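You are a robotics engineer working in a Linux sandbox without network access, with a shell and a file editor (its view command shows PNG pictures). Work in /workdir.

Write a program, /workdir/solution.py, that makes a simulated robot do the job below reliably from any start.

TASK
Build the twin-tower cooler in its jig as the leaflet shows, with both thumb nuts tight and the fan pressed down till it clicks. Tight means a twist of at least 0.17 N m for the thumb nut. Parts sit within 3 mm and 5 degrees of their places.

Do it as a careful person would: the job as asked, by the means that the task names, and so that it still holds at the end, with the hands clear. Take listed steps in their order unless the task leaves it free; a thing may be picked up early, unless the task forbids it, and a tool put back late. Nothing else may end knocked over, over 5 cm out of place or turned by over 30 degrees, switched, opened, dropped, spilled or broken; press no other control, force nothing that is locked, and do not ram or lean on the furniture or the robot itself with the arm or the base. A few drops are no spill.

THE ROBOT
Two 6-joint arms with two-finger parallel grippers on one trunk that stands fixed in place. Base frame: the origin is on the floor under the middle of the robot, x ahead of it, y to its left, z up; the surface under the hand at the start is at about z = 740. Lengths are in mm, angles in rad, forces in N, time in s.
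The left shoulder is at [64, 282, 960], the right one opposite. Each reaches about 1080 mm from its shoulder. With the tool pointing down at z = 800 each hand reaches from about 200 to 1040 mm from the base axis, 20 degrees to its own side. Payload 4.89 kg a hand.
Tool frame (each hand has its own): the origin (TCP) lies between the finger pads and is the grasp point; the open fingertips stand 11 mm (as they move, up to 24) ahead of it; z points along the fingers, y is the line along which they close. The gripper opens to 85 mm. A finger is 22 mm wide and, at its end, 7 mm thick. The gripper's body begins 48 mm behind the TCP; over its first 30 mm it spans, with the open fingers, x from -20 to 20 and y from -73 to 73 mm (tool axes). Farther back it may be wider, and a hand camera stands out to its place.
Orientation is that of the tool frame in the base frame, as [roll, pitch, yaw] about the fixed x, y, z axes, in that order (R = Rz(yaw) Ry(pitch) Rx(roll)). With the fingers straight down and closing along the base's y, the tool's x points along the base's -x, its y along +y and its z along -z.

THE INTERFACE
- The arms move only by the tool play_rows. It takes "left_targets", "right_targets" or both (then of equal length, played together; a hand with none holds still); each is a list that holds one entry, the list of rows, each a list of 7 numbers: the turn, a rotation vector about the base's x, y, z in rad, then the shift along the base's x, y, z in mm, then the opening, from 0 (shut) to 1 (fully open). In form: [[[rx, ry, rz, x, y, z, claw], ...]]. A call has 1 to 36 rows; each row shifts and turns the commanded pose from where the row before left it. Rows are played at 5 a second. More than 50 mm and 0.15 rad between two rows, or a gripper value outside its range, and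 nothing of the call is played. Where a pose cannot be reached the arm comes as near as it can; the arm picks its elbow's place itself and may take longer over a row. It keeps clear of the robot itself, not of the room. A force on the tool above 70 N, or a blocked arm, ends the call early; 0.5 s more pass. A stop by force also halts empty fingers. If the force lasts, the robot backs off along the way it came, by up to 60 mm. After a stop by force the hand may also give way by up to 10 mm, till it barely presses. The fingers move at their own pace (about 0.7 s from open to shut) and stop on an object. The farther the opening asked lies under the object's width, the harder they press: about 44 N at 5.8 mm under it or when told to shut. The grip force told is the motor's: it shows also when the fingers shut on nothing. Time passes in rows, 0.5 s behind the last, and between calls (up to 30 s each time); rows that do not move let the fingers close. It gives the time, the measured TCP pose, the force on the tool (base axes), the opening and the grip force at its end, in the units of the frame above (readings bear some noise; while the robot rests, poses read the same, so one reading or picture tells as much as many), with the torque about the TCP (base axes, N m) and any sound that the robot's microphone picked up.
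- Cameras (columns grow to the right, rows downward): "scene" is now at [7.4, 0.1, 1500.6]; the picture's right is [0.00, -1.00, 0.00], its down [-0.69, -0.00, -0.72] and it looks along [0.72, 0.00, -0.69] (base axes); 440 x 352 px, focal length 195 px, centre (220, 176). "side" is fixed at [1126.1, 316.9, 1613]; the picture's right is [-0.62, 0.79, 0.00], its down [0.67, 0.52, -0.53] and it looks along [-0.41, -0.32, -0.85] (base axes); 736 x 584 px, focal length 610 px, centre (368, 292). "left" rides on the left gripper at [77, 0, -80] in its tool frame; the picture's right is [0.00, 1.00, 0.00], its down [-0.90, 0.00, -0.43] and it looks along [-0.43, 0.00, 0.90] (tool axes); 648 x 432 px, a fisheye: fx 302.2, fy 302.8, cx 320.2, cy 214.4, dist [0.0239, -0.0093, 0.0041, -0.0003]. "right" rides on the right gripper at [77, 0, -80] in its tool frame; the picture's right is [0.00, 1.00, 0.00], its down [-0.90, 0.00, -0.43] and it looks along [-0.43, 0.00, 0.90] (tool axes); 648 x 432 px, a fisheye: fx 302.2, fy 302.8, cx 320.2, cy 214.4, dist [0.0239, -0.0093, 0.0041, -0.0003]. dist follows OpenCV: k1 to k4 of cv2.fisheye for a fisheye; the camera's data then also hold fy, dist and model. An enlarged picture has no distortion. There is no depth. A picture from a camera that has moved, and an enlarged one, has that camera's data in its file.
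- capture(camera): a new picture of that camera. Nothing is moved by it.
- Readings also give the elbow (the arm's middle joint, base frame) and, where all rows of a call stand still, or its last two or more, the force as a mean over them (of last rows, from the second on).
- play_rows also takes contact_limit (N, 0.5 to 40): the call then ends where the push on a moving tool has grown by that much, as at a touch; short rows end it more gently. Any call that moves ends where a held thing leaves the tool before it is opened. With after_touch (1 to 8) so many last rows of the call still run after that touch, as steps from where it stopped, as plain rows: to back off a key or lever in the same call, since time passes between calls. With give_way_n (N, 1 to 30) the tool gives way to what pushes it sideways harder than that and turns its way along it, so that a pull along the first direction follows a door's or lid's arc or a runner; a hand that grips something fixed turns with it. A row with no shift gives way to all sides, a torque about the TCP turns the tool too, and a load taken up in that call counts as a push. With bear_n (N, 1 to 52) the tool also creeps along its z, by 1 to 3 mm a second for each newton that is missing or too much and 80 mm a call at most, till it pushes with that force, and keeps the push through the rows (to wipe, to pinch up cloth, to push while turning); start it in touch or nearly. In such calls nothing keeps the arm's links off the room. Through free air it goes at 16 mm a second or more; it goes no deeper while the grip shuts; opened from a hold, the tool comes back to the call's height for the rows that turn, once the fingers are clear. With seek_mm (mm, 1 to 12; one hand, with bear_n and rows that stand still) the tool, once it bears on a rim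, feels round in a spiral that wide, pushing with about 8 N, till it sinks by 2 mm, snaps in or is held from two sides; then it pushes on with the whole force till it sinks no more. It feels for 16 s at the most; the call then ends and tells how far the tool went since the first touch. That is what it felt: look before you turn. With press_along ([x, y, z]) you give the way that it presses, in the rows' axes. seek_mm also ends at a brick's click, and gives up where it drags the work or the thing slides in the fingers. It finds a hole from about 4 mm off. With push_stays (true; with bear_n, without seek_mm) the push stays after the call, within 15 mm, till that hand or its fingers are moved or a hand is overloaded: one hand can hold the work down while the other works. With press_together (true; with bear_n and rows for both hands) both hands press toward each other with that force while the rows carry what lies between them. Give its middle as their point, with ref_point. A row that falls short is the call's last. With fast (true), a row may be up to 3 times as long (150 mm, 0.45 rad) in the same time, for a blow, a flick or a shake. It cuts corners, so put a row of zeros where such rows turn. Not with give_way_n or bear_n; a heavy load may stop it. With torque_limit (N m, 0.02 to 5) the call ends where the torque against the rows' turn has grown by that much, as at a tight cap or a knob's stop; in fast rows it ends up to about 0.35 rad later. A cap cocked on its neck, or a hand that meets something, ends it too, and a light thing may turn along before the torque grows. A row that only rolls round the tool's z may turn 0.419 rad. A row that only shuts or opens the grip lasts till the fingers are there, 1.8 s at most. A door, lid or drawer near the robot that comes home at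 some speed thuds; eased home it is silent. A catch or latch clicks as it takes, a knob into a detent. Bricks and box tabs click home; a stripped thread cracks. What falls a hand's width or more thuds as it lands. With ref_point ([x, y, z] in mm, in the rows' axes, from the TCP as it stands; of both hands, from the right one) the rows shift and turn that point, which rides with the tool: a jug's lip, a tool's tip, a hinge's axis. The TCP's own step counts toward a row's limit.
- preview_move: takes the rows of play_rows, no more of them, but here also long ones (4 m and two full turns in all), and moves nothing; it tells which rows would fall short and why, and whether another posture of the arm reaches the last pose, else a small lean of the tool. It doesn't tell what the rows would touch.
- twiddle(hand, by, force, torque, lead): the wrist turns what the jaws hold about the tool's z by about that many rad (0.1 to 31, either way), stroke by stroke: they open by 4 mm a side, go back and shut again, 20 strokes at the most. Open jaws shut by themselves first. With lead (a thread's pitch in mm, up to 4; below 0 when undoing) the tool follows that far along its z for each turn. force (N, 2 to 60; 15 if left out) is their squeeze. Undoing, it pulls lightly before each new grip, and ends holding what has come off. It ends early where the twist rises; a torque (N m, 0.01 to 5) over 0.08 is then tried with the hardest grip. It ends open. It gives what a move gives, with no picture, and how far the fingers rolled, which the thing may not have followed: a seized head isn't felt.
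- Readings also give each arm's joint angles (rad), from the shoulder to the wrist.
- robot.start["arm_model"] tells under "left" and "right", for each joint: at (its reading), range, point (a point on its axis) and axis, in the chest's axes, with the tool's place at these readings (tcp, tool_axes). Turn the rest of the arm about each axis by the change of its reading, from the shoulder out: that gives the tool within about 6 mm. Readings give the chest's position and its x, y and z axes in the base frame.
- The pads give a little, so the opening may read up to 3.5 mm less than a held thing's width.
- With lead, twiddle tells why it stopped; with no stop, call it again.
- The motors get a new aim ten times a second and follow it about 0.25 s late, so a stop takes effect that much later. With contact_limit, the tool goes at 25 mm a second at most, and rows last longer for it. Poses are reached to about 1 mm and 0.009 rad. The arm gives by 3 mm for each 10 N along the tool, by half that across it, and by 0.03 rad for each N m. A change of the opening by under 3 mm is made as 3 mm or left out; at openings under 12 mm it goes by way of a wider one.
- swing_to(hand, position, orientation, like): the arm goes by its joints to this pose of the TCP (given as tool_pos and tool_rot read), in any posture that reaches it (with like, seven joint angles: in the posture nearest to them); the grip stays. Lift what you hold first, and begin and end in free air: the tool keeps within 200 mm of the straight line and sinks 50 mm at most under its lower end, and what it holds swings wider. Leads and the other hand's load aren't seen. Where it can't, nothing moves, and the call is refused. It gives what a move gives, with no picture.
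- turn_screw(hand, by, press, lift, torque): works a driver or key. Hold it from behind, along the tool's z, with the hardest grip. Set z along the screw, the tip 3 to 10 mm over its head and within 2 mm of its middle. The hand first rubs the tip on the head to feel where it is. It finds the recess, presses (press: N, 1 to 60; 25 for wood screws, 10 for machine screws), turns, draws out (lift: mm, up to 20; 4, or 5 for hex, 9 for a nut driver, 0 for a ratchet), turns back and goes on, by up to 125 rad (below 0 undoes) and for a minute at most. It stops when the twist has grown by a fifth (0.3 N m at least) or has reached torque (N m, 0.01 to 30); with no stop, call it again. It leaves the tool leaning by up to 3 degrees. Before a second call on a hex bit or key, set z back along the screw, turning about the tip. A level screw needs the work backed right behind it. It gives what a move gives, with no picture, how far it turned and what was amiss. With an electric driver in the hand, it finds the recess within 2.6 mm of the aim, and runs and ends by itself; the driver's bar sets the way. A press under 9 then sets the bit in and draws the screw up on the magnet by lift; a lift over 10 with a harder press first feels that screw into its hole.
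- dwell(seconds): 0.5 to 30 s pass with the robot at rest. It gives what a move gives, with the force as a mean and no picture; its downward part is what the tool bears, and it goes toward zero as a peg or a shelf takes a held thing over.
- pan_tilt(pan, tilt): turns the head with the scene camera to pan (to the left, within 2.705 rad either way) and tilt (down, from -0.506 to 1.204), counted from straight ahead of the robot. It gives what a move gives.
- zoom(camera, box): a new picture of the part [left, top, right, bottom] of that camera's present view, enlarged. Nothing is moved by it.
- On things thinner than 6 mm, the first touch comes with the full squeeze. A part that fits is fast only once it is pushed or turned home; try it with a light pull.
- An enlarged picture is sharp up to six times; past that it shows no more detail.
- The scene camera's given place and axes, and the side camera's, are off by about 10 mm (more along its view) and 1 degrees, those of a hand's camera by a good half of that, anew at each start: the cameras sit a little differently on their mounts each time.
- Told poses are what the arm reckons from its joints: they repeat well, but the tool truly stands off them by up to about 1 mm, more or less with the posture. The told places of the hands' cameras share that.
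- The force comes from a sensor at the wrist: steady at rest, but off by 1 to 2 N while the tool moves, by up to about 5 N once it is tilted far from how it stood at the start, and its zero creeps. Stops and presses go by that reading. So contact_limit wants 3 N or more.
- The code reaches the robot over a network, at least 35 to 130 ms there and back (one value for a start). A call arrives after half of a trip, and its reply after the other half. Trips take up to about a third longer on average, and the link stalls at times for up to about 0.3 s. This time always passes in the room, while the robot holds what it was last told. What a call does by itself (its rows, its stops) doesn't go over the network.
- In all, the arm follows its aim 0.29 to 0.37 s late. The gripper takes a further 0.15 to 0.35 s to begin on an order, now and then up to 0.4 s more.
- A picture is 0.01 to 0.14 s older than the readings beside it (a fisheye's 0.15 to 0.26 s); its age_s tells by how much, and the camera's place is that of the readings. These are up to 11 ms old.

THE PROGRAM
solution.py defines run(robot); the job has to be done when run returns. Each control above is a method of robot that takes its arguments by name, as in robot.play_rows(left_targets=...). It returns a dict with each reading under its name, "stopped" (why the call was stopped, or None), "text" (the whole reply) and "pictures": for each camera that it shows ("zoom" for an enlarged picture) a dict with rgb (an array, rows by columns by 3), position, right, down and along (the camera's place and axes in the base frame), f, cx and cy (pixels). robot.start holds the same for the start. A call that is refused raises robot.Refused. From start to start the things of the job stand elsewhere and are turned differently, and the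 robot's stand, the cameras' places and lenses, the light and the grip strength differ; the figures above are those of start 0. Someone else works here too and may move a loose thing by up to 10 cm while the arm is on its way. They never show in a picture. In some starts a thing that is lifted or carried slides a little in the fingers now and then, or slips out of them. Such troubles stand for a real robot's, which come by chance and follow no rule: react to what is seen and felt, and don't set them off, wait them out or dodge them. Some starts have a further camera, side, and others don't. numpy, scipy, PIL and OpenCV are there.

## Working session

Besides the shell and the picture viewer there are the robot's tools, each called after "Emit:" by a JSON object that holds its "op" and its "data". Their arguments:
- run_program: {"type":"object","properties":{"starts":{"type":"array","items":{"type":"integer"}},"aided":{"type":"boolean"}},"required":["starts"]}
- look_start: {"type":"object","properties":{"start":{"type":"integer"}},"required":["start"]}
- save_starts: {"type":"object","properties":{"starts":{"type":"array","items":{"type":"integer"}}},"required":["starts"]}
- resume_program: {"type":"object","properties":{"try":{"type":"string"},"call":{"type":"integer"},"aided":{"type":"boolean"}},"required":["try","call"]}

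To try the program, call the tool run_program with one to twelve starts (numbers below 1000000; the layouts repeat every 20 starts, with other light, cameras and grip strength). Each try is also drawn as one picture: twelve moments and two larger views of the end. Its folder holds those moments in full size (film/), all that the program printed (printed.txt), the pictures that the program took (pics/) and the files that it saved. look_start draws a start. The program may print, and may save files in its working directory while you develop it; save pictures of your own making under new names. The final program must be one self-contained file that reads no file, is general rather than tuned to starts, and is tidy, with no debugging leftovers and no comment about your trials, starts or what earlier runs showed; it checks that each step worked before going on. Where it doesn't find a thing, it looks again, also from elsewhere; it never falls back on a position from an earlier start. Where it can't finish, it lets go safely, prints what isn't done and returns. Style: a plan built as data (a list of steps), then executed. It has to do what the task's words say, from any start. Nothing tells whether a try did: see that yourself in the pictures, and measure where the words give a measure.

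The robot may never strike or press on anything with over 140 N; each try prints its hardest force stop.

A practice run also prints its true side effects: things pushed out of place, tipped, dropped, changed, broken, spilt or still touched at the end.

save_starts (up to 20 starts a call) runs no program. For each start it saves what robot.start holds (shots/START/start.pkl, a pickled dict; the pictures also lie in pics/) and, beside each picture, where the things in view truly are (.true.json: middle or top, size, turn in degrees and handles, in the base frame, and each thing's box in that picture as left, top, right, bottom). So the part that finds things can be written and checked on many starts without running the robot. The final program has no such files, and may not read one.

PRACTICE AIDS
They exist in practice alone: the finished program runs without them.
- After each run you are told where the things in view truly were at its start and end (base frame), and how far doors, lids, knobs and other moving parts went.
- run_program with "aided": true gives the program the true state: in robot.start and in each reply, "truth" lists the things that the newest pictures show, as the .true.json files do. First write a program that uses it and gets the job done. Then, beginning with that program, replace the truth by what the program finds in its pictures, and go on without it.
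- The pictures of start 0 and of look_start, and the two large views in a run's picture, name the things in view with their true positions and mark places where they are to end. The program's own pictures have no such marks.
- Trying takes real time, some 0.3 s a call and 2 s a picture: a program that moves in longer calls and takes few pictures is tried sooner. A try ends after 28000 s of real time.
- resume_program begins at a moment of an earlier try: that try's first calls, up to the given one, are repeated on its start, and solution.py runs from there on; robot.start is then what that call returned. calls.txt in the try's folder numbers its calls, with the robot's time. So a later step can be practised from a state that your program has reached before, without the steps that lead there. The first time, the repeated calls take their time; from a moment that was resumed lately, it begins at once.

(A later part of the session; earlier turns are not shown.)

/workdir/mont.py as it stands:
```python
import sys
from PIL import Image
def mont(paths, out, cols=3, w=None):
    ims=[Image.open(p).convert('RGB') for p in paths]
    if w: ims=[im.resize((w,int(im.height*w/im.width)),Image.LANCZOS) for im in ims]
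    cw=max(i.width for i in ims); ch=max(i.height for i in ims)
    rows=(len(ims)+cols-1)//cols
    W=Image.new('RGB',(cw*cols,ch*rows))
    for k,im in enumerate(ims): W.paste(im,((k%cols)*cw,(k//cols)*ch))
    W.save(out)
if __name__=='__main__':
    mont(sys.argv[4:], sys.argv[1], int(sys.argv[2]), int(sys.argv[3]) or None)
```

```bash
cd /workdir && grep -n "^> \|Setback" runs/016_start127/log.txt | head -50; n=$(grep -n "> mount thumb nut" runs/016_start127/log.txt | head -1 | cut -d: -f1); sed -n "$n,+70p" runs/016_start127/log.txt | cut -c1-220
```

```text
1:> recover
4:> survey
15:> calibrate
31:> take_stock
33:> mount grooved base
35:> pick grooved base
44:> insert grooved base
57:> mount heat pipe
59:> pick heat pipe
68:> insert heat pipe
81:> mount heat pipe
83:> pick heat pipe
92:> insert heat pipe
105:> mount clamp block
107:> pick clamp block
116:> insert clamp block
129:> mount thumb nut
131:> pick thumb nut
140:> insert thumb nut
261:> recover
270:> survey
280:> take_stock
282:> mount thumb nut
284:> pick thumb nut
294:> insert thumb nut
369:> recover
372:> recover
381:> survey
391:> take_stock
393:> mount thumb nut
395:> pick thumb nut
405:> insert thumb nut
527:> recover
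536:> survey
546:> take_stock
548:> mount thumb nut
550:> pick thumb nut
560:> insert thumb nut
635:> recover
638:> recover
> mount thumb nut
  plan thumb nut left w23.6 from [734.52  75.8  772.92] [  0.     0.   -27.58] to [597.37 100.59 803.28] [-0.    0.   89.93] final=True 2.6s
> pick thumb nut
  [185.9] l play n=19  -> [734.6  75.6 833.1] [  0.3   0.2 -27.7] F[1.1 0.3 1. ] M0.03 w33.7 g0.0  
    fit pick thumb nut q=0.83 moved [-0.79  0.28  0.55] [0.16 0.23 0.05]
    pic 14
  [187.5] l play n=3  -> [734.   76.  818.6] [  0.3   0.2 -27.6] F[ 0.7 -0.4  0.3] M0.02 w33.7 g0.1  
  [190.2] l play n=10 {'contact_limit': 8.0} -> [733.7  76.1 773.6] [  0.1   0.2 -27.6] F[ 0.4 -0.7  1. ] M0.01 w33.7 g0.1  
  [192.2] l play n=1  -> [733.7  76.1 773.6] [  0.1   0.2 -27.6] F[ 0.3 -0.5  1.2] M0.02 w24.0 g45.2  
  [193.3] l play n=2  -> [733.7  76.1 773.6] [  0.3   0.2 -27.6] F[ 0.2 -0.6  0.8] M0.02 w24.0 g44.5  
  [194.7] l play n=3 {'contact_limit': 15} -> [733.7  76.2 788.8] [  0.1   0.2 -27.6] F[ 0.1 -0.2  0.4] M0.02 w24.0 g44.7  
> insert thumb nut
  [200.2] l play n=22  -> [596.7  99.8 828.8] [-0.2 -0.2 90.1] F[0.5 0.2 0.1] M0.01 w24.0 g44.9  
    fit line_up thumb nut q=0.68 moved [ 0.36  4.54 -2.06] [21.91 -2.91 -3.8 ]
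    pic 15
    fit line_up asm q=0.00 moved [-0.03 -0.24  0.78] [-0.06 -0.    0.08]
  [202.5] l play n=7  -> [598.3 104.6 831.8] [-15.   19.3  92.3] F[-0.4  0.9  2.2] M0.02 w24.0 g44.4  
    fit line_up thumb nut q=0.75 moved [ 0.22 -0.35  5.32] [13.58 -2.17 -3.99]
    pic 16
    fit line_up asm q=0.00 moved [0.05 0.05 0.35] [-0.03  0.1   0.2 ]
  [204.7] l play n=6  -> [599.3 108.3 831.1] [-24.5  30.9  94.3] F[ 0.4 -6.  16.7] M-0.31 w24.0 g44.5  
    fit line_up thumb nut q=0.72 moved [ 1.46 -3.62 13.43] [-2.89  2.08  5.03]
    pic 17
    fit line_up asm q=0.00 moved [ 0.13 -0.07  0.47] [ 0.04  0.02 -0.09]
  [206.4] l play n=4  -> [599.5 112.3 820.3] [-21.9  27.1  90.8] F[-0.7 -9.4 31.6] M-0.2 w24.0 g45.0  
    fit line_up thumb nut q=0.68 moved [-0.33 -0.29  0.25] [-3.63  0.64  1.07]
    pic 18
    fit line_up asm q=0.00 moved [-0.42 -1.06  0.35] [ 0.13 -0.01 -0.13]
  [208.1] l play n=4  -> [597.6 111.4 813.3] [-19.4  25.7  89. ] F[ 0.6 -9.8 32. ] M-0.26 w24.0 g44.8  
  [209.7] l play n=4  -> [598.4 111.7 811.6] [-19.8  24.5  89.2] F[  0.3 -14.3  44.3] M-0.31 w24.0 g45.3  
  [210.8] l play n=9 {'contact_limit': 8.0} -> [598.8 111.7 811.4] [-19.6  24.   89.2] F[-2.  -1.5  4.2] M0.02 w24.0 g44.4 stopped in row 3 (left hand): the force on the tool changed by as much as was asked; the c 
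  [211.8] l play n=1 {'contact_limit': 20} -> [598.7 112.5 813.2] [-19.6  24.3  89.1] F[ 0.  -0.2  2.6] M-0.05 w24.0 g44.6  
  [214.6] l play n=10  -> [598.1 100.4 829.4] [-0.5  0.3 90. ] F[ 0.2 -0.4  0. ] M0.02 w24.0 g44.9  
    fit line_up thumb nut q=0.65 moved [ 0.18  4.18 -0.61] [29.26 -2.53 -3.59]
    pic 19
    fit line_up asm q=0.00 moved [-0.12 -0.41  0.45] [-0.06  0.02  0.07]
  [217.1] l play n=8  -> [598.2 107.9 829. ] [-21.1  25.2  91.5] F[-0.4  2.1  2.8] M0.04 w24.0 g44.9  
    fit line_up thumb nut q=0.73 moved [-0.25 -3.92  8.61] [-9.64  0.2  -0.14]
    pic 20
    fit line_up asm q=0.00 moved [-0.04 -0.23  0.14] [-0.02 -0.01 -0.16]
  [219.1] l play n=5  -> [597.9 109.2 823.1] [-13.7  17.   92.8] F[0.  1.3 1.7] M0.01 w24.0 g44.9  
    fit line_up thumb nut q=0.67 moved [ 0.6   1.64 -1.55] [ 6.08 -0.54  0.91]
    pic 21
    fit line_up asm q=0.00 moved [0.22 1.37 0.48] [-0.03  0.01  0.03]
  [220.8] l play n=4  -> [598.7 110.5 823.7] [-18.1  22.5  91.2] F[-0.2  1.3  1.7] M0.02 w24.0 g44.8  
    fit line_up thumb nut q=0.71 moved [ 0.19 -2.06  3.43] [-7.08 -2.56 -1.03]
    pic 22
    fit line_up asm q=0.00 moved [-0.33 -0.22 -0.09] [-0.06 -0.04  0.17]
  [222.7] l play n=5  -> [597.4 110.  821.4] [-10.8  19.   93.8] F[-0.3  1.5  1.8] M0.04 w24.0 g44.7  
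  [224.2] l play n=4  -> [597.8 111.1 813.9] [-11.1  18.5  93.7] F[-0.4  1.9  2.4] M0.03 w24.0 g45.0  
  [225.8] l play n=7 {'contact_limit': 8.0} -> [599.  110.6 809.6] [-11.7  18.5  93.7] F[2.  2.  3.7] M0.03 w24.0 g44.8 stopped in row 5 (left hand): the force on the tool changed by as much as was asked; the c 
  [227.1] l play n=3 {'contact_limit': 20} -> [597.6 110.9 821.4] [-11.3  18.9  93.8] F[-0.4  1.9  0.6] M0.02 w24.0 g45.0  
  [229.7] l play n=9  -> [597.3 100.6 829.2] [ 0.1 -0.1 90.3] F[0.2 0.4 0.1] M0.01 w24.0 g44.6  
    fit line_up thumb nut q=0.64 moved [-0.6   4.65 -1.1 ] [29.82  0.3  -0.41]
    pic 23
    fit line_up asm q=0.00 moved [-0.25 -0.31  0.48] [-0.03  0.    0.05]
  [232.2] l play n=8  -> [598.1 108.5 830.2] [-23.7  23.4  88.2] F[-0.7  1.3  3. ] M0.04 w24.0 g44.7  
    fit line_up thumb nut q=0.69 moved [ 0.11 -2.4   5.26] [-4.81 -5.15 -5.58]
    pic 24
    fit line_up asm q=0.00 moved [ 0.01 -0.6   0.39] [ 0.03  0.04 -0.1 ]
  [234.2] l play n=5  -> [598.3 108.3 825.8] [-17.1  22.4  95.3] F[0.1 2.2 2.4] M0.0 w24.0 g44.7  
    fit line_up thumb nut q=0.70 moved [ 1.04 -2.34  4.97] [-6.23 -0.49  1.52]
    pic 25
    fit line_up asm q=0.00 moved [0.   1.37 0.24] [-0.2  -0.08  0.21]
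  [235.9] l play n=4  -> [597.5 110.4 822.7] [-12.2  18.2  95.2] F[-0.6  1.6  2. ] M0.05 w24.0 g44.4  
    fit line_up thumb nut q=0.72 moved [ 0.57 -0.57  1.91] [ 2.32 -5.71 -3.59]
    pic 26
    fit line_up asm q=0.00 moved [-0.25  0.15  0.2 ] [-0.05 -0.02 -0.18]
  [237.6] l play n=4  -> [596.7 111.6 819.9] [-9.6 24.  98.9] F[-0.6  1.8  2.2] M0.05 w24.0 g45.1  
  [239.2] l play n=4  -> [598.3 111.7 811.8] [-9.6 24.  98.9] F[-0.6  2.6  2.7] M0.07 w24.0 g44.5  
  [240.6] l play n=7 {'contact_limit': 8.0} -> [600.1 112.  808.9] [-10.2  23.8  98.8] F[1.9 3.  2.8] M0.12 w24.0 g45.0 stopped in row 4 (left hand): the force on the tool changed by as much as was asked; the c 
```

```bash
cd /workdir && python mont.py m.png 3 1500 runs/016_start127/v014* runs/016_start127/v015* runs/016_start127/v016* runs/016_start127/v019* runs/016_start127/v013* runs/016_start127/v012*
```

```text
(no output)
```

View /workdir/m.png

```text
read_image /workdir/m.png failed: ret.returncode=1, ret.stderr=b'convert: the picture is 4500x3000 pixels; each side may be at most 4096\n'
```

```bash
cd /workdir && python mont.py m.png 3 500 runs/016_start127/v014* runs/016_start127/v015* runs/016_start127/v016* runs/016_start127/v019* runs/016_start127/v013* runs/016_start127/v012*
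```

```text
(no output)
```

View /workdir/m.png

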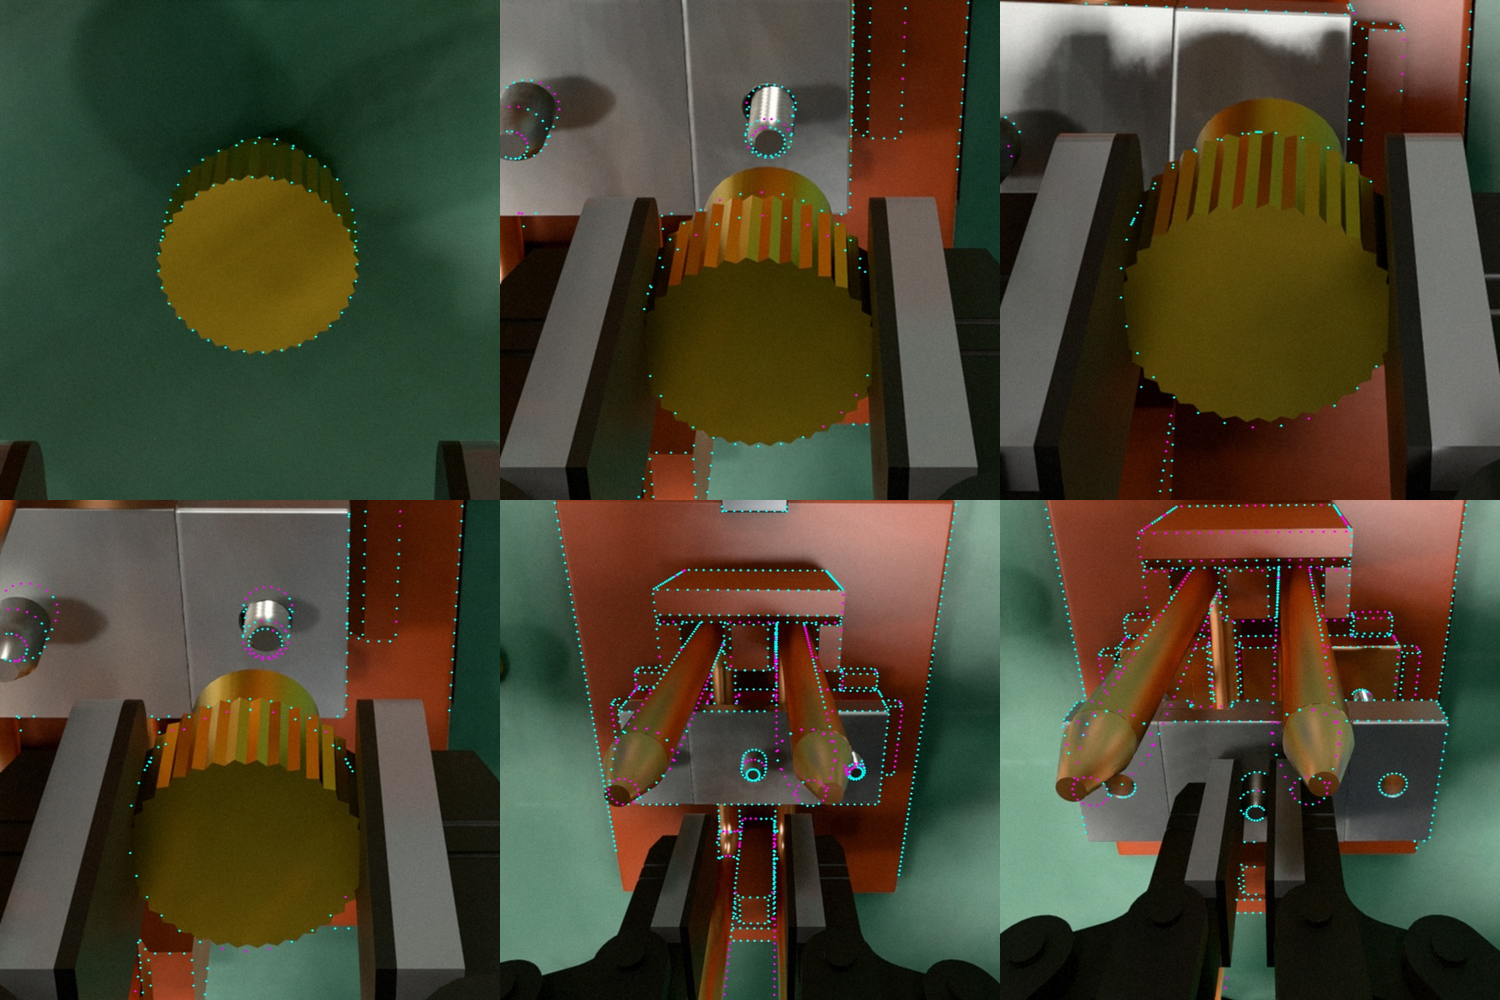

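```bash
cd /workdir && grep -n "^> \|SETBACK" runs/016_start121/log.txt | tr '\n' ';' | cut -c1-3000; echo; n=$(grep -n "> mount thumb nut" runs/016_start121/log.txt | head -1 | cut -d: -f1); sed -n "$n,+50p" runs/016_start121/log.txt | cut -c1-200
```

```text
1:> recover;4:> survey;15:> calibrate;31:> take_stock;33:> mount grooved base;34:> set_aside fan;36:> pick fan;45:> set_down;55:> pick grooved base;64:> insert grooved base;77:> mount heat pipe;79:> pick heat pipe;88:> insert heat pipe;101:> mount heat pipe;103:> pick heat pipe;112:> insert heat pipe;125:> mount clamp block;127:> pick clamp block;136:> insert clamp block;149:> mount thumb nut;151:> pick thumb nut;160:> insert thumb nut;193:> run_down thumb nut;217:> mount thumb nut;219:> pick thumb nut;228:> insert thumb nut;281:> run_down thumb nut;305:> tighten thumb nut;315:> tighten thumb nut;325:> mount fin pack;327:> pick fin pack;336:> insert fin pack;413:> mount fin pack;415:> pick fin pack;424:> insert fin pack;527:> mount fin pack;529:> pick fin pack;538:> insert fin pack;671:!! SETBACK the fin pack does not go in;672:> recover;674:!! SETBACK the left arm did not get there (None);675:> recover;684:> survey;694:> take_stock;696:> mount fin pack;698:> pick fin pack;708:> insert fin pack;710:!! SETBACK the left arm did not get there (stopped in row 5 (left hand): the held thing left the tool; the commanded pose is now the measured one);711:> recover;715:> survey;725:> take_stock;727:> mount fin pack;729:> pick fin pack;738:> insert fin pack;765:!! SETBACK the right arm did not get there (None);766:> recover;768:!! SETBACK the right arm did not get there (None);769:> recover;778:> survey;789:> take_stock;791:> mount fin pack;793:> pick fin pack;802:> insert fin pack;829:!! SETBACK the right arm did not get there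 (None);830:> recover;

> mount thumb nut
  plan thumb nut left w23.6 from [497.22 221.15 773.36] [ 0.    0.   -0.09] to [646.14 149.83 803.28] [-0.    0.   89.99] final=True 2.2s
> pick thumb nut
  [218.5] l play n=16  -> [497.4 221.8 832.6] [-0.1  0.2  0.1] F[ 0.9 -0.1  0.4] M0.02 w33.6 g0.0  
    fit pick thumb nut q=0.84 moved [ 0.02 -0.54  0.27] [-0.03  0.49  0.79]
    pic 16
  [220.1] l play n=3  -> [497.5 220.9 818.8] [-0.1  0.2  0.6] F[0.4 0.2 0.1] M0.01 w33.6 g0.1  
  [222.9] l play n=10 {'contact_limit': 8.0} -> [498.2 220.6 774. ] [-0.2  0.7  0.6] F[ 0.2 -0.1 -0.1] M0.01 w33.6 g0.0  
  [224.3] l play n=1  -> [498.1 220.6 773.9] [0.3 0.7 0.6] F[ 0.  -0.6  0. ] M0.02 w23.9 g35.9  
  [225.4] l play n=2  -> [498.1 220.6 773.9] [0.3 0.7 0.6] F[ 0.1 -0.1 -0.2] M0.01 w23.9 g36.4  
  [226.8] l play n=3 {'contact_limit': 15} -> [497.9 220.8 788.6] [0.3 0.7 0.6] F[ 0.4  0.  -1.1] M-0.01 w23.9 g36.5  
> insert thumb nut
  [231.3] l play n=17  -> [645.3 149.4 829. ] [-0.1 -0.1 89.9] F[ 0.1  0.1 -0.8] M0.01 w23.9 g36.0  
    fit line_up thumb nut q=0.66 moved [-0.07  1.35 -0.4 ] [18.24 -0.27  0.92]
    pic 17
    fit line_up asm q=0.00 moved [ 0.31 -0.57  0.16] [-0.15  0.06 -0.12]
  [233.5] l play n=6  -> [646.8 155.8 829.5] [-14.1  14.5  88.7] F[-0.4  0.4 -1.5] M0.0 w23.9 g36.3  
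    fit line_up thumb nut q=0.77 moved [ 0.65 -0.4   3.87] [11.87 -2.24 -2.71]
    pic 18
    fit line_up asm q=0.00 moved [ 0.17 -0.21  0.23] [0.11 0.06 0.07]
  [235.4] l play n=5  -> [646.5 158.3 824.4] [-22.3  25.1  89.5] F[-1.4 -0.3 -1.4] M0.03 w23.9 g36.4  
    fit line_up thumb nut q=0.66 moved [ 0.82 -2.1   7.35] [-4.12 -3.82 -5.37]
    pic 19
    fit line_up asm q=0.00 moved [0.03 0.46 0.28] [0.01 0.01 0.12]
  [237.5] l play n=5  -> [645.  160.2 818.7] [-16.9  24.4  96.5] F[ 0.3 -1.3  2. ] M-0.11 w23.9 g36.7  
    fit line_up thumb nut q=0.71 moved [-0.6   0.29 -4.04] [-5.95  0.27  2.35]
    pic 20
    fit line_up asm q=0.00 moved [-0.13 -0.74 -0.22] [ 0.01 -0.08 -0.31]
  [239.3] l play n=4  -> [645.9 158.4 821.3] [-12.8  19.7  95.3] F[-0.5  0.3 -1.7] M0.01 w23.9 g36.1  
  [240.9] l play n=4  -> [645.9 158.3 814.3] [-12.7  18.9  95. ] F[-1.   0.1 -1.1] M0.02 w23.9 g35.6  
  [242.2] l play n=7 {'contact_limit': 8.0} -> [645.5 158.6 812.2] [-12.7  18.9  95. ] F[-1.1  0.6 -0.4] M0.02 w23.9 g35.5 stopped in row 4 (left hand): the force on the tool changed by as much as was
  [243.6] l play n=3 {'contact_limit': 20} -> [646.4 158.3 822.4] [-12.8  19.   95. ] F[-0.4  0.7 -2.2] M-0.02 w23.9 g35.9  
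  [246.2] l play n=9  -> [646.1 150.2 829.3] [ 0.   0.3 89.9] F[ 0.2  0.2 -0.7] M0.01 w23.9 g36.1  
    fit line_up thumb nut q=0.77 moved [ 0.19 -0.66 -0.4 ] [ 1.75 -0.6  -0.08]
    pic 21
    fit line_up asm q=0.00 moved [ 0.25 -0.41  0.01] [-0.16  0.01 -0.28]
  [248.1] l play n=4  -> [646.3 150.7 821.6] [-1.1  1.7 89.9] F[ 0.4 -0.1 -1. ] M0.03 w23.9 g36.4  
  [250.1] l play n=7 {'contact_limit': 8.0} -> [646.2 150.4 809.8] [-0.9  1.9 89.9] F[ 0.5 -0.2  0.5] M0.01 w23.9 g36.2 stopped in row 7 (left hand): the force on the tool changed by as much as was as
  [251.5] l play n=1  -> [646.2 150.9 809.7] [-0.9  1.9 89.9] F[ 0.1  0.  -0.3] M0.01 w33.6 g0.0  
  [252.7] l play n=2  -> [646.2 150.9 809.7] [-0.9  1.9 89.9] F[ 0.4 -0.2 -0.5] M0.01 w33.6 g0.0  
  [254.5] l play n=5  -> [647.  152.3 854.4] [-0.9  1.9 89.9] F[ 0.3  0.4 -0.8] M-0.01 w33.6 g0.0  
    fit inspect asm q=0.00 moved [ 0.22 -0.82  0.45] [ 0.03  0.04 -0.06]
    fit inspect thumb nut q=0.82 moved [-0.38  0.05 -0.7 ] [-0.32  0.03  0.  ]
    pic 22
> run_down thumb nut
  [261.3] l play n=26  -> [646.4 150.3 851.3] [  0.3  -0.2 -66.5] F[ 0.2  0.1 -0.8] M0.01 w33.6 g0.1  
    fit over asm q=0.68 moved [0.49 0.09 0.36] [-0.05  0.28  0.08]
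    pic 23
  [262.9] l play n=3  -> [646.6 150.1 832.4] [ -0.1   0.3 -66. ] F[ 0.2  0.4 -0.1] M0.02 w33.6 g0.0  
  [265.5] l play n=9 {'contact_limit': 8.0} -> [646.6 150.3 807.4] [ -0.4   0.1 -66.5] F[ 0.6  0.  -0.3] M0.0 w33.6 g0.1  
  [277.0] l play n=32 {'torque_limit': 0.1} -> [646.9 149.8 807. ] [ -0.3   0.4 -66.2] F[0.4 0.4 0.1] M0.0 w34.4 g0.1  
```

```bash
cd /workdir && sed -n "199,216p;305,375p" runs/016_start121/log.txt | cut -c1-190
```

```text
  [277.0] l play n=32 {'torque_limit': 0.1} -> [646.9 149.8 807. ] [ -0.3   0.4 -66.2] F[0.4 0.4 0.1] M0.0 w34.4 g0.1  
  [288.2] l play n=32 {'torque_limit': 0.1} -> [646.6 149.5 806.6] [ -0.3   0.3 -66.5] F[ 0.4  0.4 -0.4] M0.0 w34.4 g0.1  
  [300.0] l play n=32 {'torque_limit': 0.1} -> [646.6 149.6 807.1] [ -0.3   0.3 -66.4] F[ 0.5  0.2 -0.6] M0.01 w34.4 g0.0  
  [311.3] l play n=32 {'torque_limit': 0.1} -> [646.7 149.6 807.2] [ -0.3   0.3 -66.2] F[ 0.6 -0.3 -0.6] M0.0 w34.4 g0.0  
  [323.5] l play n=32 {'torque_limit': 0.1} -> [646.7 150.1 806.8] [ -0.3   0.2 -66.4] F[ 0.7  0.2 -0.2] M0.0 w33.6 g0.1  
  [335.5] l play n=32 {'torque_limit': 0.1} -> [646.9 150.  806.8] [ -0.5   0.4 -66.3] F[ 0.6  0.2 -0.7] M0.01 w34.4 g0.0  
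  [347.4] l play n=32 {'torque_limit': 0.1} -> [647.1 149.6 807.2] [ -0.5   0.4 -66.2] F[ 0.4 -0.3 -0.6] M0.0 w33.6 g0.0  
  [359.4] l play n=32 {'torque_limit': 0.1} -> [647.  150.  806.7] [ -0.4   0.4 -66.1] F[ 0.2  0.5 -0.5] M0.0 w33.6 g0.0  
  [371.6] l play n=32 {'torque_limit': 0.1} -> [647.1 149.7 806.8] [ -0.4   0.3 -66.4] F[ 0.4  0.4 -0.6] M0.0 w34.4 g0.1  
  [384.0] l play n=32 {'torque_limit': 0.1} -> [647.2 149.9 807. ] [ -0.4   0.4 -66.3] F[ 0.   0.3 -1. ] M-0.01 w34.4 g0.2  
  [396.7] l play n=32 {'torque_limit': 0.1} -> [647.  149.5 807.1] [ -0.3   0.3 -66.2] F[ 0.3  0.4 -0.6] M-0.02 w33.6 g0.1  
  [406.5] l play n=32 {'torque_limit': 0.1} -> [646.8 149.2 806.9] [ -0.2   0.3 -70.9] F[ 0.5 -2.1 -0.4] M-0.12 w23.9 g36.1 stopped in row 27 (left hand): the torque grew by the amount asked
  [407.7] l play n=1  -> [646.8 149.5 806.8] [ -0.2   0.3 -70.1] F[ 0.3  0.3 -0.4] M-0.01 w33.6 g0.0  
  [408.9] l play n=2  -> [646.8 149.4 806.8] [ -0.2   0.2 -70.1] F[ 0.2  0.1 -0.5] M0.0 w33.6 g0.0  
  [410.7] l play n=5  -> [647.  149.5 852.1] [ -0.2   0.2 -70.1] F[ 0.5 -0.1 -1. ] M-0.02 w33.6 g0.0  
    fit inspect asm q=0.73 moved [0.29 0.26 0.74] [-0.05  0.2   0.02]
    fit inspect thumb nut q=0.73 moved [ 0.19 -0.6  -0.66] [-2.18 -1.07 -0.1 ]
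    pic 24
> tighten thumb nut
  [627.8] l play n=6  -> [645.8 149.6 851.4] [ -0.    0.2 -66.4] F[0.2 0.6 0. ] M0.0 w34.4 g0.0  
    fit over asm q=0.69 moved [0.24 0.18 0.18] [-0.05  0.25  0.12]
    pic 38
  [629.5] l play n=3  -> [646.7 150.  831.4] [ -0.3  -0.  -66. ] F[ 0.2  0.7 -0.5] M0.01 w34.4 g0.1  
  [632.0] l play n=9 {'contact_limit': 8.0} -> [646.5 149.9 807.2] [ -0.3  -0.  -66. ] F[ 0.3  0.3 -0.1] M0.01 w34.4 g0.1  
  [645.0] l twid n=0 {'hand': 'left', 'by': 0.8, 'lead': 1.0, 'torque': 0.26} -> [646.7 150.6 807.2] [  0.    0.2 -79.4] F[ 0.1  0.  -0.1] M0.01 w35.1 g0.0 the twist at the wrist rose to the
  [646.0] l play n=1  -> [646.7 150.6 807.2] [  0.    0.2 -79.4] F[ 0.4  0.6 -0.4] M0.01 w35.1 g0.1  
  [647.2] l play n=2  -> [646.7 150.6 807.2] [  0.    0.2 -79.4] F[ 0.6  0.5 -0.6] M0.01 w35.1 g0.0  
  [649.0] l play n=5  -> [646.4 150.4 852.5] [  0.    0.2 -79.4] F[-0.1  0.4 -0.6] M-0.02 w35.1 g0.0  
> tighten thumb nut
  [651.0] l play n=6  -> [712.3 149.9 850.8] [  0.    0.2 -66.6] F[ 0.2  0.5 -0.4] M0.01 w35.1 g0.1  
    fit over asm q=0.72 moved [-0.14  0.13  0.1 ] [ 0.12 -0.05  0.08]
    pic 39
  [652.6] l play n=3  -> [712.3 150.1 831.8] [  0.2   0.2 -66.1] F[0.  0.5 0. ] M0.0 w35.1 g0.0  
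  [655.2] l play n=9 {'contact_limit': 8.0} -> [711.7 150.2 806.9] [  0.4  -0.1 -66.1] F[0.3 0.7 0.2] M0.01 w35.1 g0.1  
  [668.1] l twid n=0 {'hand': 'left', 'by': 0.8, 'lead': 1.0, 'torque': 0.26} -> [711.7 150.3 807.3] [  0.2  -0.3 -74.2] F[0.3 0.3 0.1] M0.02 w35.1 g0.0 the twist at the wrist rose to the to
  [669.0] l play n=1  -> [711.6 150.3 807.2] [  0.2  -0.3 -74.2] F[ 0.5  0.5 -0.1] M0.02 w35.1 g0.0  
  [670.2] l play n=2  -> [711.7 150.3 807.3] [  0.2  -0.3 -74.2] F[ 0.4  0.5 -0.4] M0.01 w35.1 g0.0  
  [672.0] l play n=5  -> [711.9 150.3 851.9] [  0.2  -0.3 -74.2] F[ 0.5  0.5 -0.7] M-0.01 w35.1 g0.2  
> mount fin pack
  plan fin pack left w50 from [513.84   2.25 766.9 ] [  0.     0.   -17.91] to [679.15 195.82 821.15] [ 0.    0.   -0.01] final=True 0.5s
> pick fin pack
  [676.4] l play n=15  -> [513.2   2.3 826.9] [  0.1   0.2 -18. ] F[0.3 0.4 0. ] M0.02 w60.3 g0.2  
    fit pick fin pack q=0.72 moved [-0.21  0.28  0.97] [-0.71 -2.71 -0.03]
    pic 40
  [677.9] l play n=3  -> [511.1   3.2 813.3] [ -0.3  -2.9 -18. ] F[0.4 0.2 0. ] M0.01 w60.3 g0.0  
  [680.7] l play n=10 {'contact_limit': 8.0} -> [513.3   2.6 767.5] [ -0.3  -2.9 -18. ] F[ 0.   0.2 -0.2] M0.01 w60.3 g0.1  
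  [682.1] l play n=1  -> [513.3   2.6 767.6] [ -0.3  -2.9 -18. ] F[0.1 0.3 0.8] M0.03 w50.0 g35.8  
  [683.3] l play n=2  -> [513.3   2.6 767.6] [ -0.3  -2.9 -18. ] F[ 0.   0.2 -0.2] M0.01 w50.0 g35.7  
  [684.6] l play n=3 {'contact_limit': 15} -> [513.4   1.9 782.8] [ -0.3  -2.9 -18. ] F[ 0.3  0.3 -1.1] M-0.02 w50.0 g36.2  
> insert fin pack
  [688.2] l play n=13  -> [678.6 196.2 906.5] [-0.2  0.1  0. ] F[ 0.6  0.4 -0.6] M-0.01 w50.0 g36.2  
    fit line_up fin pack q=0.54 moved [ 1.86 -0.57 -1.84] [ -3.36 -15.35   0.47]
    pic 41
    fit line_up asm q=0.66 moved [-0.08 -0.48 -0.05] [0.16 0.05 0.05]
  [690.2] l play n=5  -> [681.4 194.9 907.8] [ 3.7 15.4 -0.4] F[1.2 0.8 0.1] M0.08 w50.0 g36.2  
    fit line_up fin pack q=0.43 moved [ 2.99 -1.38  4.85] [ -1.67 -14.91  -4.71]
    pic 42
    fit line_up fin pack q=0.43 moved [ 4.23 -0.65  4.91] [  1.08 -19.15  -2.68]
    pic 43
    fit line_up fin pack q=0.39 moved [ 0.93 -1.92  5.04] [-0.08 -6.56 -5.2 ]
    pic 44
    fit line_up fin pack q=0.66 moved [-0.67  1.1  -8.35] [ 2.1   2.14 -1.8 ]
    pic 45
    fit line_up fin pack q=0.43 moved [ 1.34 -0.38 11.47] [  1.2  -20.56  -0.99]
    pic 46
    fit line_up asm q=0.75 moved [ 0.05 -0.04  0.1 ] [ 0.04 -0.1   0.09]
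  [692.7] l play n=6  -> [678.8 194.8 916.3] [ 0.9 -1.3  0.4] F[ 1.2  0.2 -0.5] M0.01 w50.0 g36.5  
    fit line_up fin pack q=0.58 moved [ 1.45 -0.6  -0.36] [-0.72 -3.6   1.56]
    pic 47
    fit line_up asm q=0.71 moved [-0.04  0.27 -0.1 ] [ 0.06  0.07 -0.05]
  [694.6] l play n=4  -> [678.8 195.4 917. ] [ 1.8  2.8 -0.8] F[ 0.9  0.2 -0.3] M0.01 w50.0 g36.0  
    fit line_up fin pack q=0.47 moved [ 3.75 -0.46 -3.99] [-0.8  -4.97  3.38]
    pic 48
    fit line_up fin pack q=0.61 moved [1.8  0.07 0.01] [-0.04 -5.11 -0.16]
    pic 49
    fit line_up fin pack q=0.45 moved [ 2.9   0.23 -2.46] [ 0.4  -5.43  1.88]
    pic 50
    fit line_up fin pack q=0.60 moved [4.06 0.26 0.26] [  0.27 -11.39  -0.95]
    pic 51
    fit line_up fin pack q=0.44 moved [ 0.72  0.48 -1.81] [ 0.49 -1.04  3.31]
    pic 52
    fit line_up asm q=0.71 moved [-0.02 -0.24  0.11] [ 0.02  0.01 -0.01]
  [696.6] l play n=4  -> [678.1 195.4 908.6] [ 1.6  0.5 -1.2] F[ 0.3  0.1 -0.2] M0.02 w50.0 g35.8  
  [700.7] l play n=27 {'contact_limit': 8.0} -> [679.6 195.2 867.7] [ 1.4  0.1 -1.1] F[ 3.  -0.1 -3. ] M0.01 w50.0 g35.5 stopped in row 17 (left hand): the force on the tool changed by as mu
  [703.5] l play n=10 {'contact_limit': 20} -> [678.2 195.3 917.9] [ 1.8  0.7 -1.1] F[ 0.5  0.3 -1.1] M0.0 w50.0 g36.2  
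  [705.2] l play n=5  -> [679.  195.7 907.3] [-0.3  0.3 -0.1] F[0.5 0.5 0. ] M0.01 w50.0 g36.0  
    fit line_up fin pack q=0.55 moved [ 1.78 -0.59 -1.16] [ -3.16 -16.55  -0.18]
    pic 53
    fit line_up asm q=0.66 moved [ 0.18 -0.11 -0.16] [ 0.05  0.02 -0.07]
```

```bash
cd /workdir && python mont.py m.png 3 560 runs/016_start121/v040* runs/016_start121/v041* runs/016_start121/v045* runs/016_start121/v047* runs/016_start121/v049* runs/016_start121/v053*; ls runs/016_start121/pics | head -80 | tr '\n' ' '
```

```text
000_left.json 000_left.png 000_right.json 000_right.png 000_scene.json 000_scene.png 000_side.json 000_side.png 006_zoom.json 006_zoom.png 009_zoom.json 009_zoom.png 011_zoom.json 011_zoom.png 014_zoom.json 014_zoom.png 018_zoom.json 018_zoom.png 020_zoom.json 020_zoom.png 023_zoom.json 023_zoom.png 025_zoom.json 025_zoom.png 028_zoom.json 028_zoom.png 030_zoom.json 030_zoom.png 033_zoom.json 033_zoom.png 037_zoom.json 037_zoom.png 040_zoom.json 040_zoom.png 042_zoom.json 042_zoom.png 045_zoom.json 045_zoom.png 054_zoom.json 054_zoom.png 062_zoom.json 062_zoom.png 072_zoom.json 072_zoom.png 079_zoom.json 079_zoom.png 082_zoom.json 082_zoom.png 090_zoom.json 090_zoom.png 097_zoom.json 097_zoom.png 100_zoom.json 100_zoom.png 108_zoom.json 108_zoom.png 115_zoom.json 115_zoom.png 118_zoom.json 118_zoom.png 126_zoom.json 126_zoom.png 132_zoom.json 132_zoom.png 135_zoom.json 135_zoom.png 143_zoom.json 143_zoom.png 145_zoom.json 145_zoom.png 147_zoom.json 147_zoom.png 149_zoom.json 149_zoom.png 156_zoom.json 156_zoom.png 162_zoom.json 162_zoom.png 165_zoom.json 165_zoom.png 
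```

View /workdir/m.png

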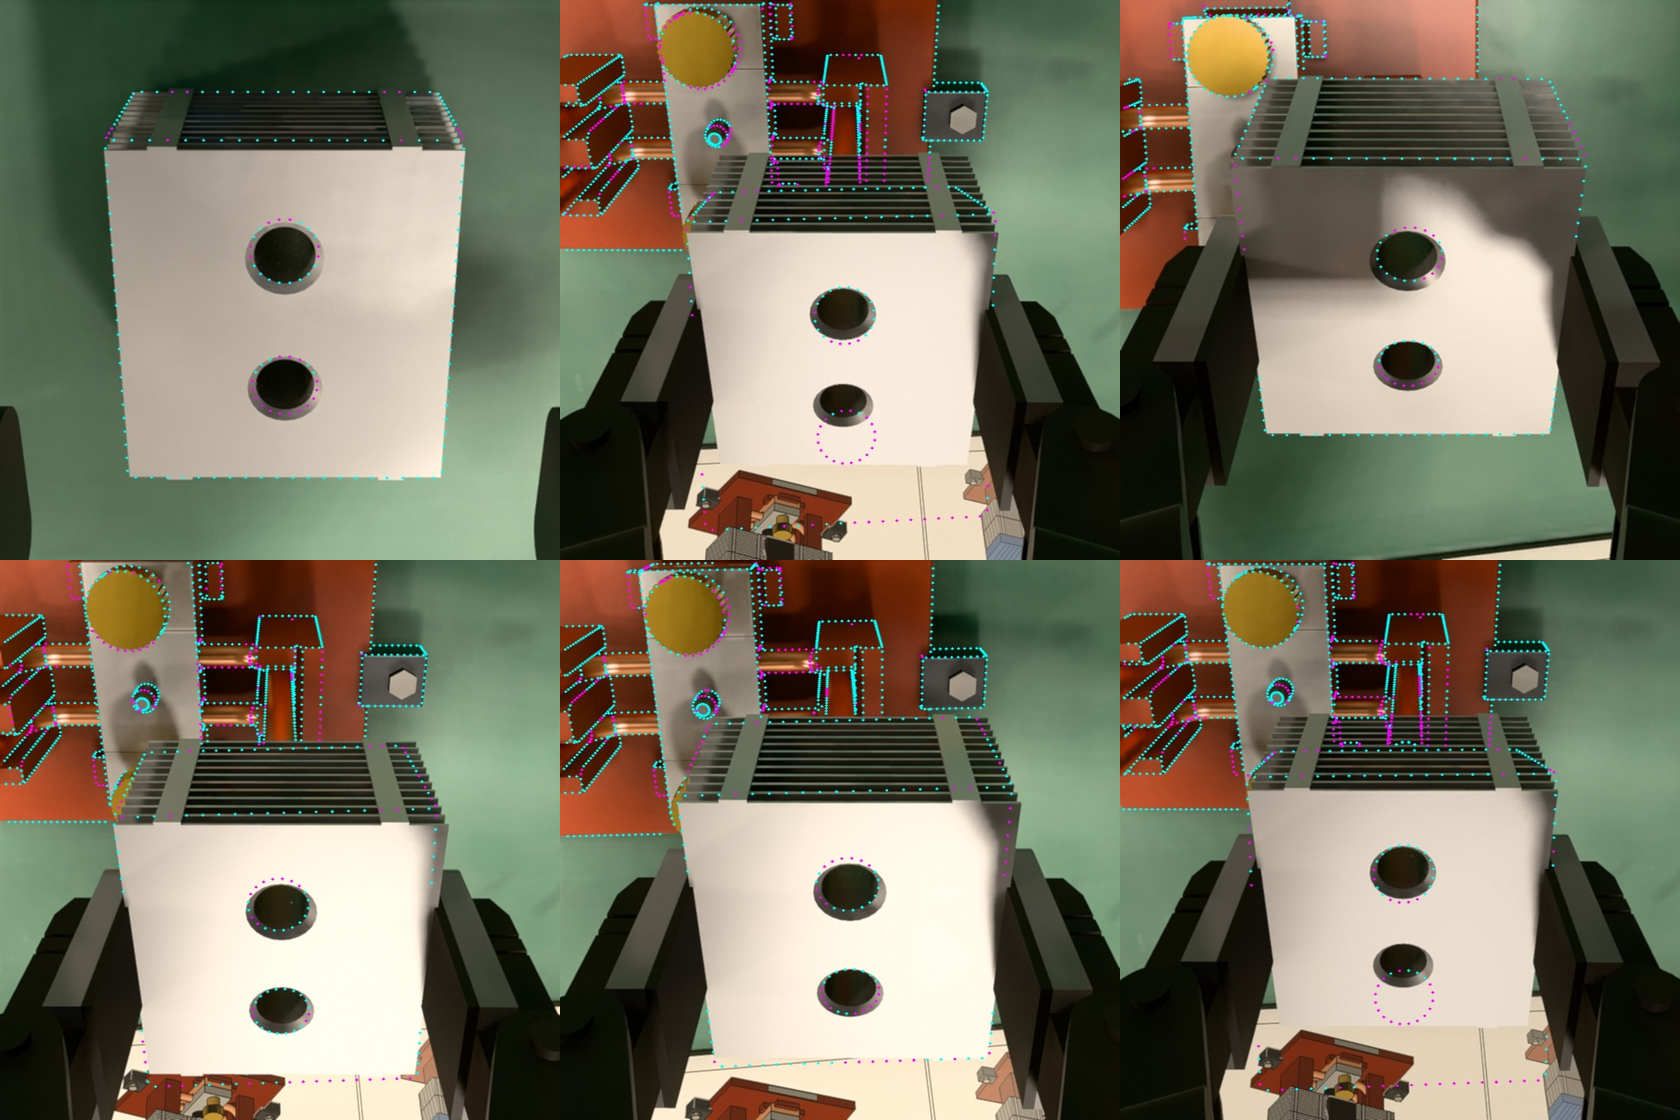

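```bash
cd /workdir && sed -n "376,835p" runs/016_start121/log.txt | grep -v "pic \|fit line_up" | cut -c1-150 | awk '/contact_limit|SETBACK|^>|plan|stock|inspect/' 
```

```text
  [722.1] l play n=27 {'contact_limit': 8.0} -> [678.5 195.5 830.9] [ 0.4 -2.3 -0.4] F[1.3 0.5 2.4] M0.03 w50.0 g36.0  
    fit inspect asm q=0.75 moved [0.23 0.09 0.25] [-0.13  0.2  -0.05]
    fit inspect fin pack q=0.78 moved [-0.47  0.04  0.34] [ 0.21 -1.51 -0.39]
> mount fin pack
  plan fin pack left w50 from [732.75 -87.99 766.57] [-0.    0.   22.77] to [679.13 103.82 821.15] [ 0.    0.   -0.01] final=True 0.3s
> pick fin pack
  [735.2] l play n=10 {'contact_limit': 8.0} -> [731.8 -88.3 768.5] [ 0.6 -1.7 22.8] F[0.4 0.1 0. ] M0.03 w60.1 g0.0  
  [739.3] l play n=3 {'contact_limit': 15} -> [732.  -88.1 783.2] [ 0.6 -1.7 22.9] F[ 0.5  0.2 -0.9] M-0.01 w50.0 g36.6  
> insert fin pack
  [752.6] l play n=27 {'contact_limit': 8.0} -> [677.8 102.6 893.6] [-1.6  5.   1.1] F[ 0.6  0.4 -0.1] M0.03 w50.0 g36.6 stopped in row 6 (left hand):
  [754.1] l play n=4 {'contact_limit': 20} -> [677.8 103.5 909.7] [-1.6  4.9  1.1] F[ 0.5  0.3 -0.5] M0.0 w50.0 g36.7  
  [763.0] l play n=27 {'contact_limit': 8.0} -> [678.7 103.6 875.3] [-2.2  4.1  2.1] F[3.3 1.3 0.5] M0.01 w50.0 g36.2 stopped in row 13 (left hand): t
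  [765.3] l play n=8 {'contact_limit': 20} -> [676.5 103.4 910.8] [-2.2  4.5  2.1] F[ 0.1 -0.1 -0.5] M0.0 w50.0 g35.9  
  [777.6] l play n=28 {'contact_limit': 8.0} -> [680.8 103.7 896.8] [-0.8 16.6  3.4] F[1.7 0.2 2. ] M0.05 w50.0 g36.4 stopped in row 3 (left hand): th
  [778.6] l play n=1 {'contact_limit': 20} -> [679.2 105.  899.8] [-0.3 16.8  3.5] F[1.  0.8 0.3] M0.06 w50.0 g36.0  
  [789.0] l play n=27 {'contact_limit': 8.0} -> [678.1 103.1 823.3] [-0.7  0.6 -0.7] F[1.7 0.8 4.5] M0.03 w50.0 g36.6  
    fit inspect asm q=0.76 moved [-0.04 -0.46  0.56] [ 0.33 -0.   -0.06]
    fit inspect fin pack q=0.69 moved [-0.15 -0.67 -0.78] [ 0.26 -2.74  0.13]
> mount fin pack
  plan fin pack left w50 from [ 738.96 -174.33  766.84] [-0.    0.    2.36] to [679.15 195.82 851.15] [ 0.    0.   -0.01] final=True 0.3s
> pick fin pack
  [802.9] l play n=10 {'contact_limit': 8.0} -> [ 738.1 -173.3  767.6] [-0.1 -1.5  2.1] F[ 0.5 -0.2 -0.2] M0.02 w60.1 g0.1  
  [806.8] l play n=3 {'contact_limit': 15} -> [ 737.7 -173.2  782.2] [-0.  -1.5  2.1] F[ 0.  -0.1 -0.9] M0.0 w50.0 g36.3  
> insert fin pack
  [818.1] l play n=17 {'contact_limit': 8.0} -> [679.7 195.4 872.1] [ 1.5  4.4 -1.9] F[ 3.8 -0.5 -1.4] M0.03 w50.0 g36.1 stopped in row 12 (left hand)
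  [820.6] l play n=8 {'contact_limit': 20} -> [678.2 194.8 897.2] [ 1.5  4.4 -2.1] F[0.4 0.1 0.3] M0.02 w50.0 g36.0 stopped in row 8 (left hand): the 
  [831.8] l play n=17 {'contact_limit': 8.0} -> [676.8 195.8 895.5] [ 3.6 10.8 -1.7] F[0.9 0.4 1.6] M0.06 w50.0 g36.0 stopped in row 5 (left hand): th
  [833.1] l play n=3 {'contact_limit': 20} -> [676.7 195.7 906.5] [ 3.6 10.8 -1.7] F[ 0.9  0.7 -0.3] M0.05 w50.0 g35.9  
  [844.0] l play n=17 {'contact_limit': 8.0} -> [680.6 195.2 870.2] [2.9 3.7 0.2] F[ 0.8 -0.8  0.4] M0.04 w50.0 g36.4 stopped in row 13 (left hand): t
  [846.4] l play n=8 {'contact_limit': 20} -> [679.4 195.7 907.2] [3.1 4.1 0.2] F[ 0.7  0.3 -0.7] M0.03 w50.0 g36.2  
  [860.1] l play n=17 {'contact_limit': 8.0} -> [677.9 194.6 875.5] [ 4.8  3.9 -1.2] F[ 2.6 -3.   1.5] M0.08 w50.0 g36.1 stopped in row 11 (left hand)
  [862.2] l play n=7 {'contact_limit': 20} -> [676.5 195.8 907. ] [ 5.1  4.4 -1.7] F[ 1.1  0.1 -0.8] M0.04 w50.0 g36.1  
  [874.9] l play n=17 {'contact_limit': 8.0} -> [677.6 197.3 895.3] [ 3.1 10.4 -2.5] F[ 1.6 -0.1  2. ] M0.06 w50.0 g36.9 stopped in row 4 (left hand):
  [876.3] l play n=3 {'contact_limit': 20} -> [677.1 197.4 905.6] [ 3.1 10.4 -2.5] F[ 0.7  0.1 -0.1] M0.03 w50.0 g36.5  
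  [886.6] l play n=17 {'contact_limit': 8.0} -> [678.7 194.9 875.7] [ 3.3  5.6 -1.9] F[ 4.  -0.2  1. ] M0.05 w50.0 g36.0 stopped in row 11 (left hand)
  [888.8] l play n=7 {'contact_limit': 20} -> [677.3 193.2 898.2] [ 3.4  5.6 -2. ] F[  6.9  -4.3 -16.7] M-0.04 w50.0 g36.3  
!! SETBACK the fin pack does not go in
> recover
!! SETBACK the left arm did not get there (None)
> recover
  [899.4] l play n=18 {'contact_limit': 5} -> [ 738.4 -173.1  768.4] [-0.2 -1.5  2.1] F[0.6 0.1 0.3] M0.03 w50.0 g36.2 stopped in row 18 (left hand): 
  [908.3] l play n=8 {'contact_limit': 20} -> [ 735.8 -173.4  852.8] [-0.2 -1.5  2.1] F[ 0.6  0.2 -0.6] M0.0 w60.1 g0.0  
> survey
> take_stock
  stock aflet[961 138 872]t0 older[693 415 761]t0  rest[559 365 753]t0 fan[ 848 -504  802]t17 cover[ 526 -142  747]t0 cover[ 649 -226  747]t0  pack[ 7
> mount fin pack
  plan fin pack left w50 from [ 739.67 -173.57  767.08] [-0.   0.   2.4] to [679.15 195.82 851.15] [ 0.    0.   -0.01] final=True 0.3s
> pick fin pack
  [966.7] l play n=10 {'contact_limit': 8.0} -> [ 739.5 -173.3  767. ] [ 0.2 -1.7  2.1] F[0.4 0.2 0.2] M0.03 w60.1 g0.0  
  [970.8] l play n=3 {'contact_limit': 15} -> [ 739.2 -173.4  781.8] [ 0.2 -1.7  2.1] F[ 0.4 -0.2 -1.4] M0.0 w50.0 g36.6  
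> insert fin pack
!! SETBACK the left arm did not get there (stopped in row 5 (left hand): the held thing left the tool; the commanded pose is now the measured one)
> recover
  [978.1] l play n=8 {'contact_limit': 20} -> [ 736.9 -169.9  955.3] [ 0.2 -1.8  2.1] F[ 0.5  0.2 -0.9] M0.0 w40.7 g0.1  
> survey
> take_stock
  stock aflet[961 139 872]t0 older[693 415 760]t0  rest[559 365 753]t0 fan[547 504 758]t90 cover[ 526 -142  747]t0 cover[ 648 -226  747]t0  pack[ 753 
> mount fin pack
  plan fin pack right w50 from [ 752.53 -162.59  766.83] [-0.   0.  54.6] to [679.15 195.82 851.15] [ 0.    0.   -0.01] final=True 0.3s
> pick fin pack
  [1031.1] r play n=10 {'contact_limit': 8.0} -> [ 752.4 -164.2  767.8] [ 1.  -1.4 55. ] F[ 0.3 -0.6 -0.2] M0.01 w60.3 g0.0  
  [1035.8] r play n=3 {'contact_limit': 15} -> [ 752.4 -164.2  782.9] [ 1.  -1.4 55. ] F[ 0.1 -0.5 -1. ] M0.0 w50.0 g36.0  
> insert fin pack
!! SETBACK the right arm did not get there (None)
> recover
!! SETBACK the right arm did not get there (None)
> recover
  [1056.7] r play n=18 {'contact_limit': 5} -> [ 752.7 -163.5  768. ] [ 1.  -1.5 55. ] F[-0.6 -0.6  4.1] M0.0 w50.0 g36.4  
  [1066.5] r play n=9 {'contact_limit': 20} -> [ 751.  -165.6  850.3] [ 1.  -1.5 55. ] F[ 0.3 -0.5 -0.6] M-0.03 w60.1 g0.2  
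> survey
> take_stock
  stock aflet[961 138 872]t0 older[693 415 761]t0  rest[559 365 753]t0 fan[547 505 755]t89 cover[ 526 -142  747]t0 cover[ 649 -226  747]t0  pack[ 753 
> mount fin pack
  plan fin pack right w50 from [ 753.14 -161.82  767.03] [-0.    0.   54.73] to [679.15 195.82 851.15] [ 0.    0.   -0.01] final=True 0.3s
> pick fin pack
  [1119.9] r play n=10 {'contact_limit': 8.0} -> [ 752.7 -163.   768.2] [ 1.4 -1.3 54.9] F[ 0.2 -1.1 -0.3] M-0.02 w60.1 g0.0  
  [1123.8] r play n=3 {'contact_limit': 15} -> [ 752.5 -163.1  783.1] [ 1.3 -1.4 54.9] F[ 0.3  0.  -0.5] M-0.02 w50.0 g35.9  
> insert fin pack
!! SETBACK the right arm did not get there (None)
> recover
  [1143.1] r play n=18 {'contact_limit': 5} -> [ 754.  -162.8  775.7] [ 1.5 -1.2 54.9] F[ 0.5 -0.4  0.8] M-0.01 w50.0 g36.1 stopped in row 17 (right h
```

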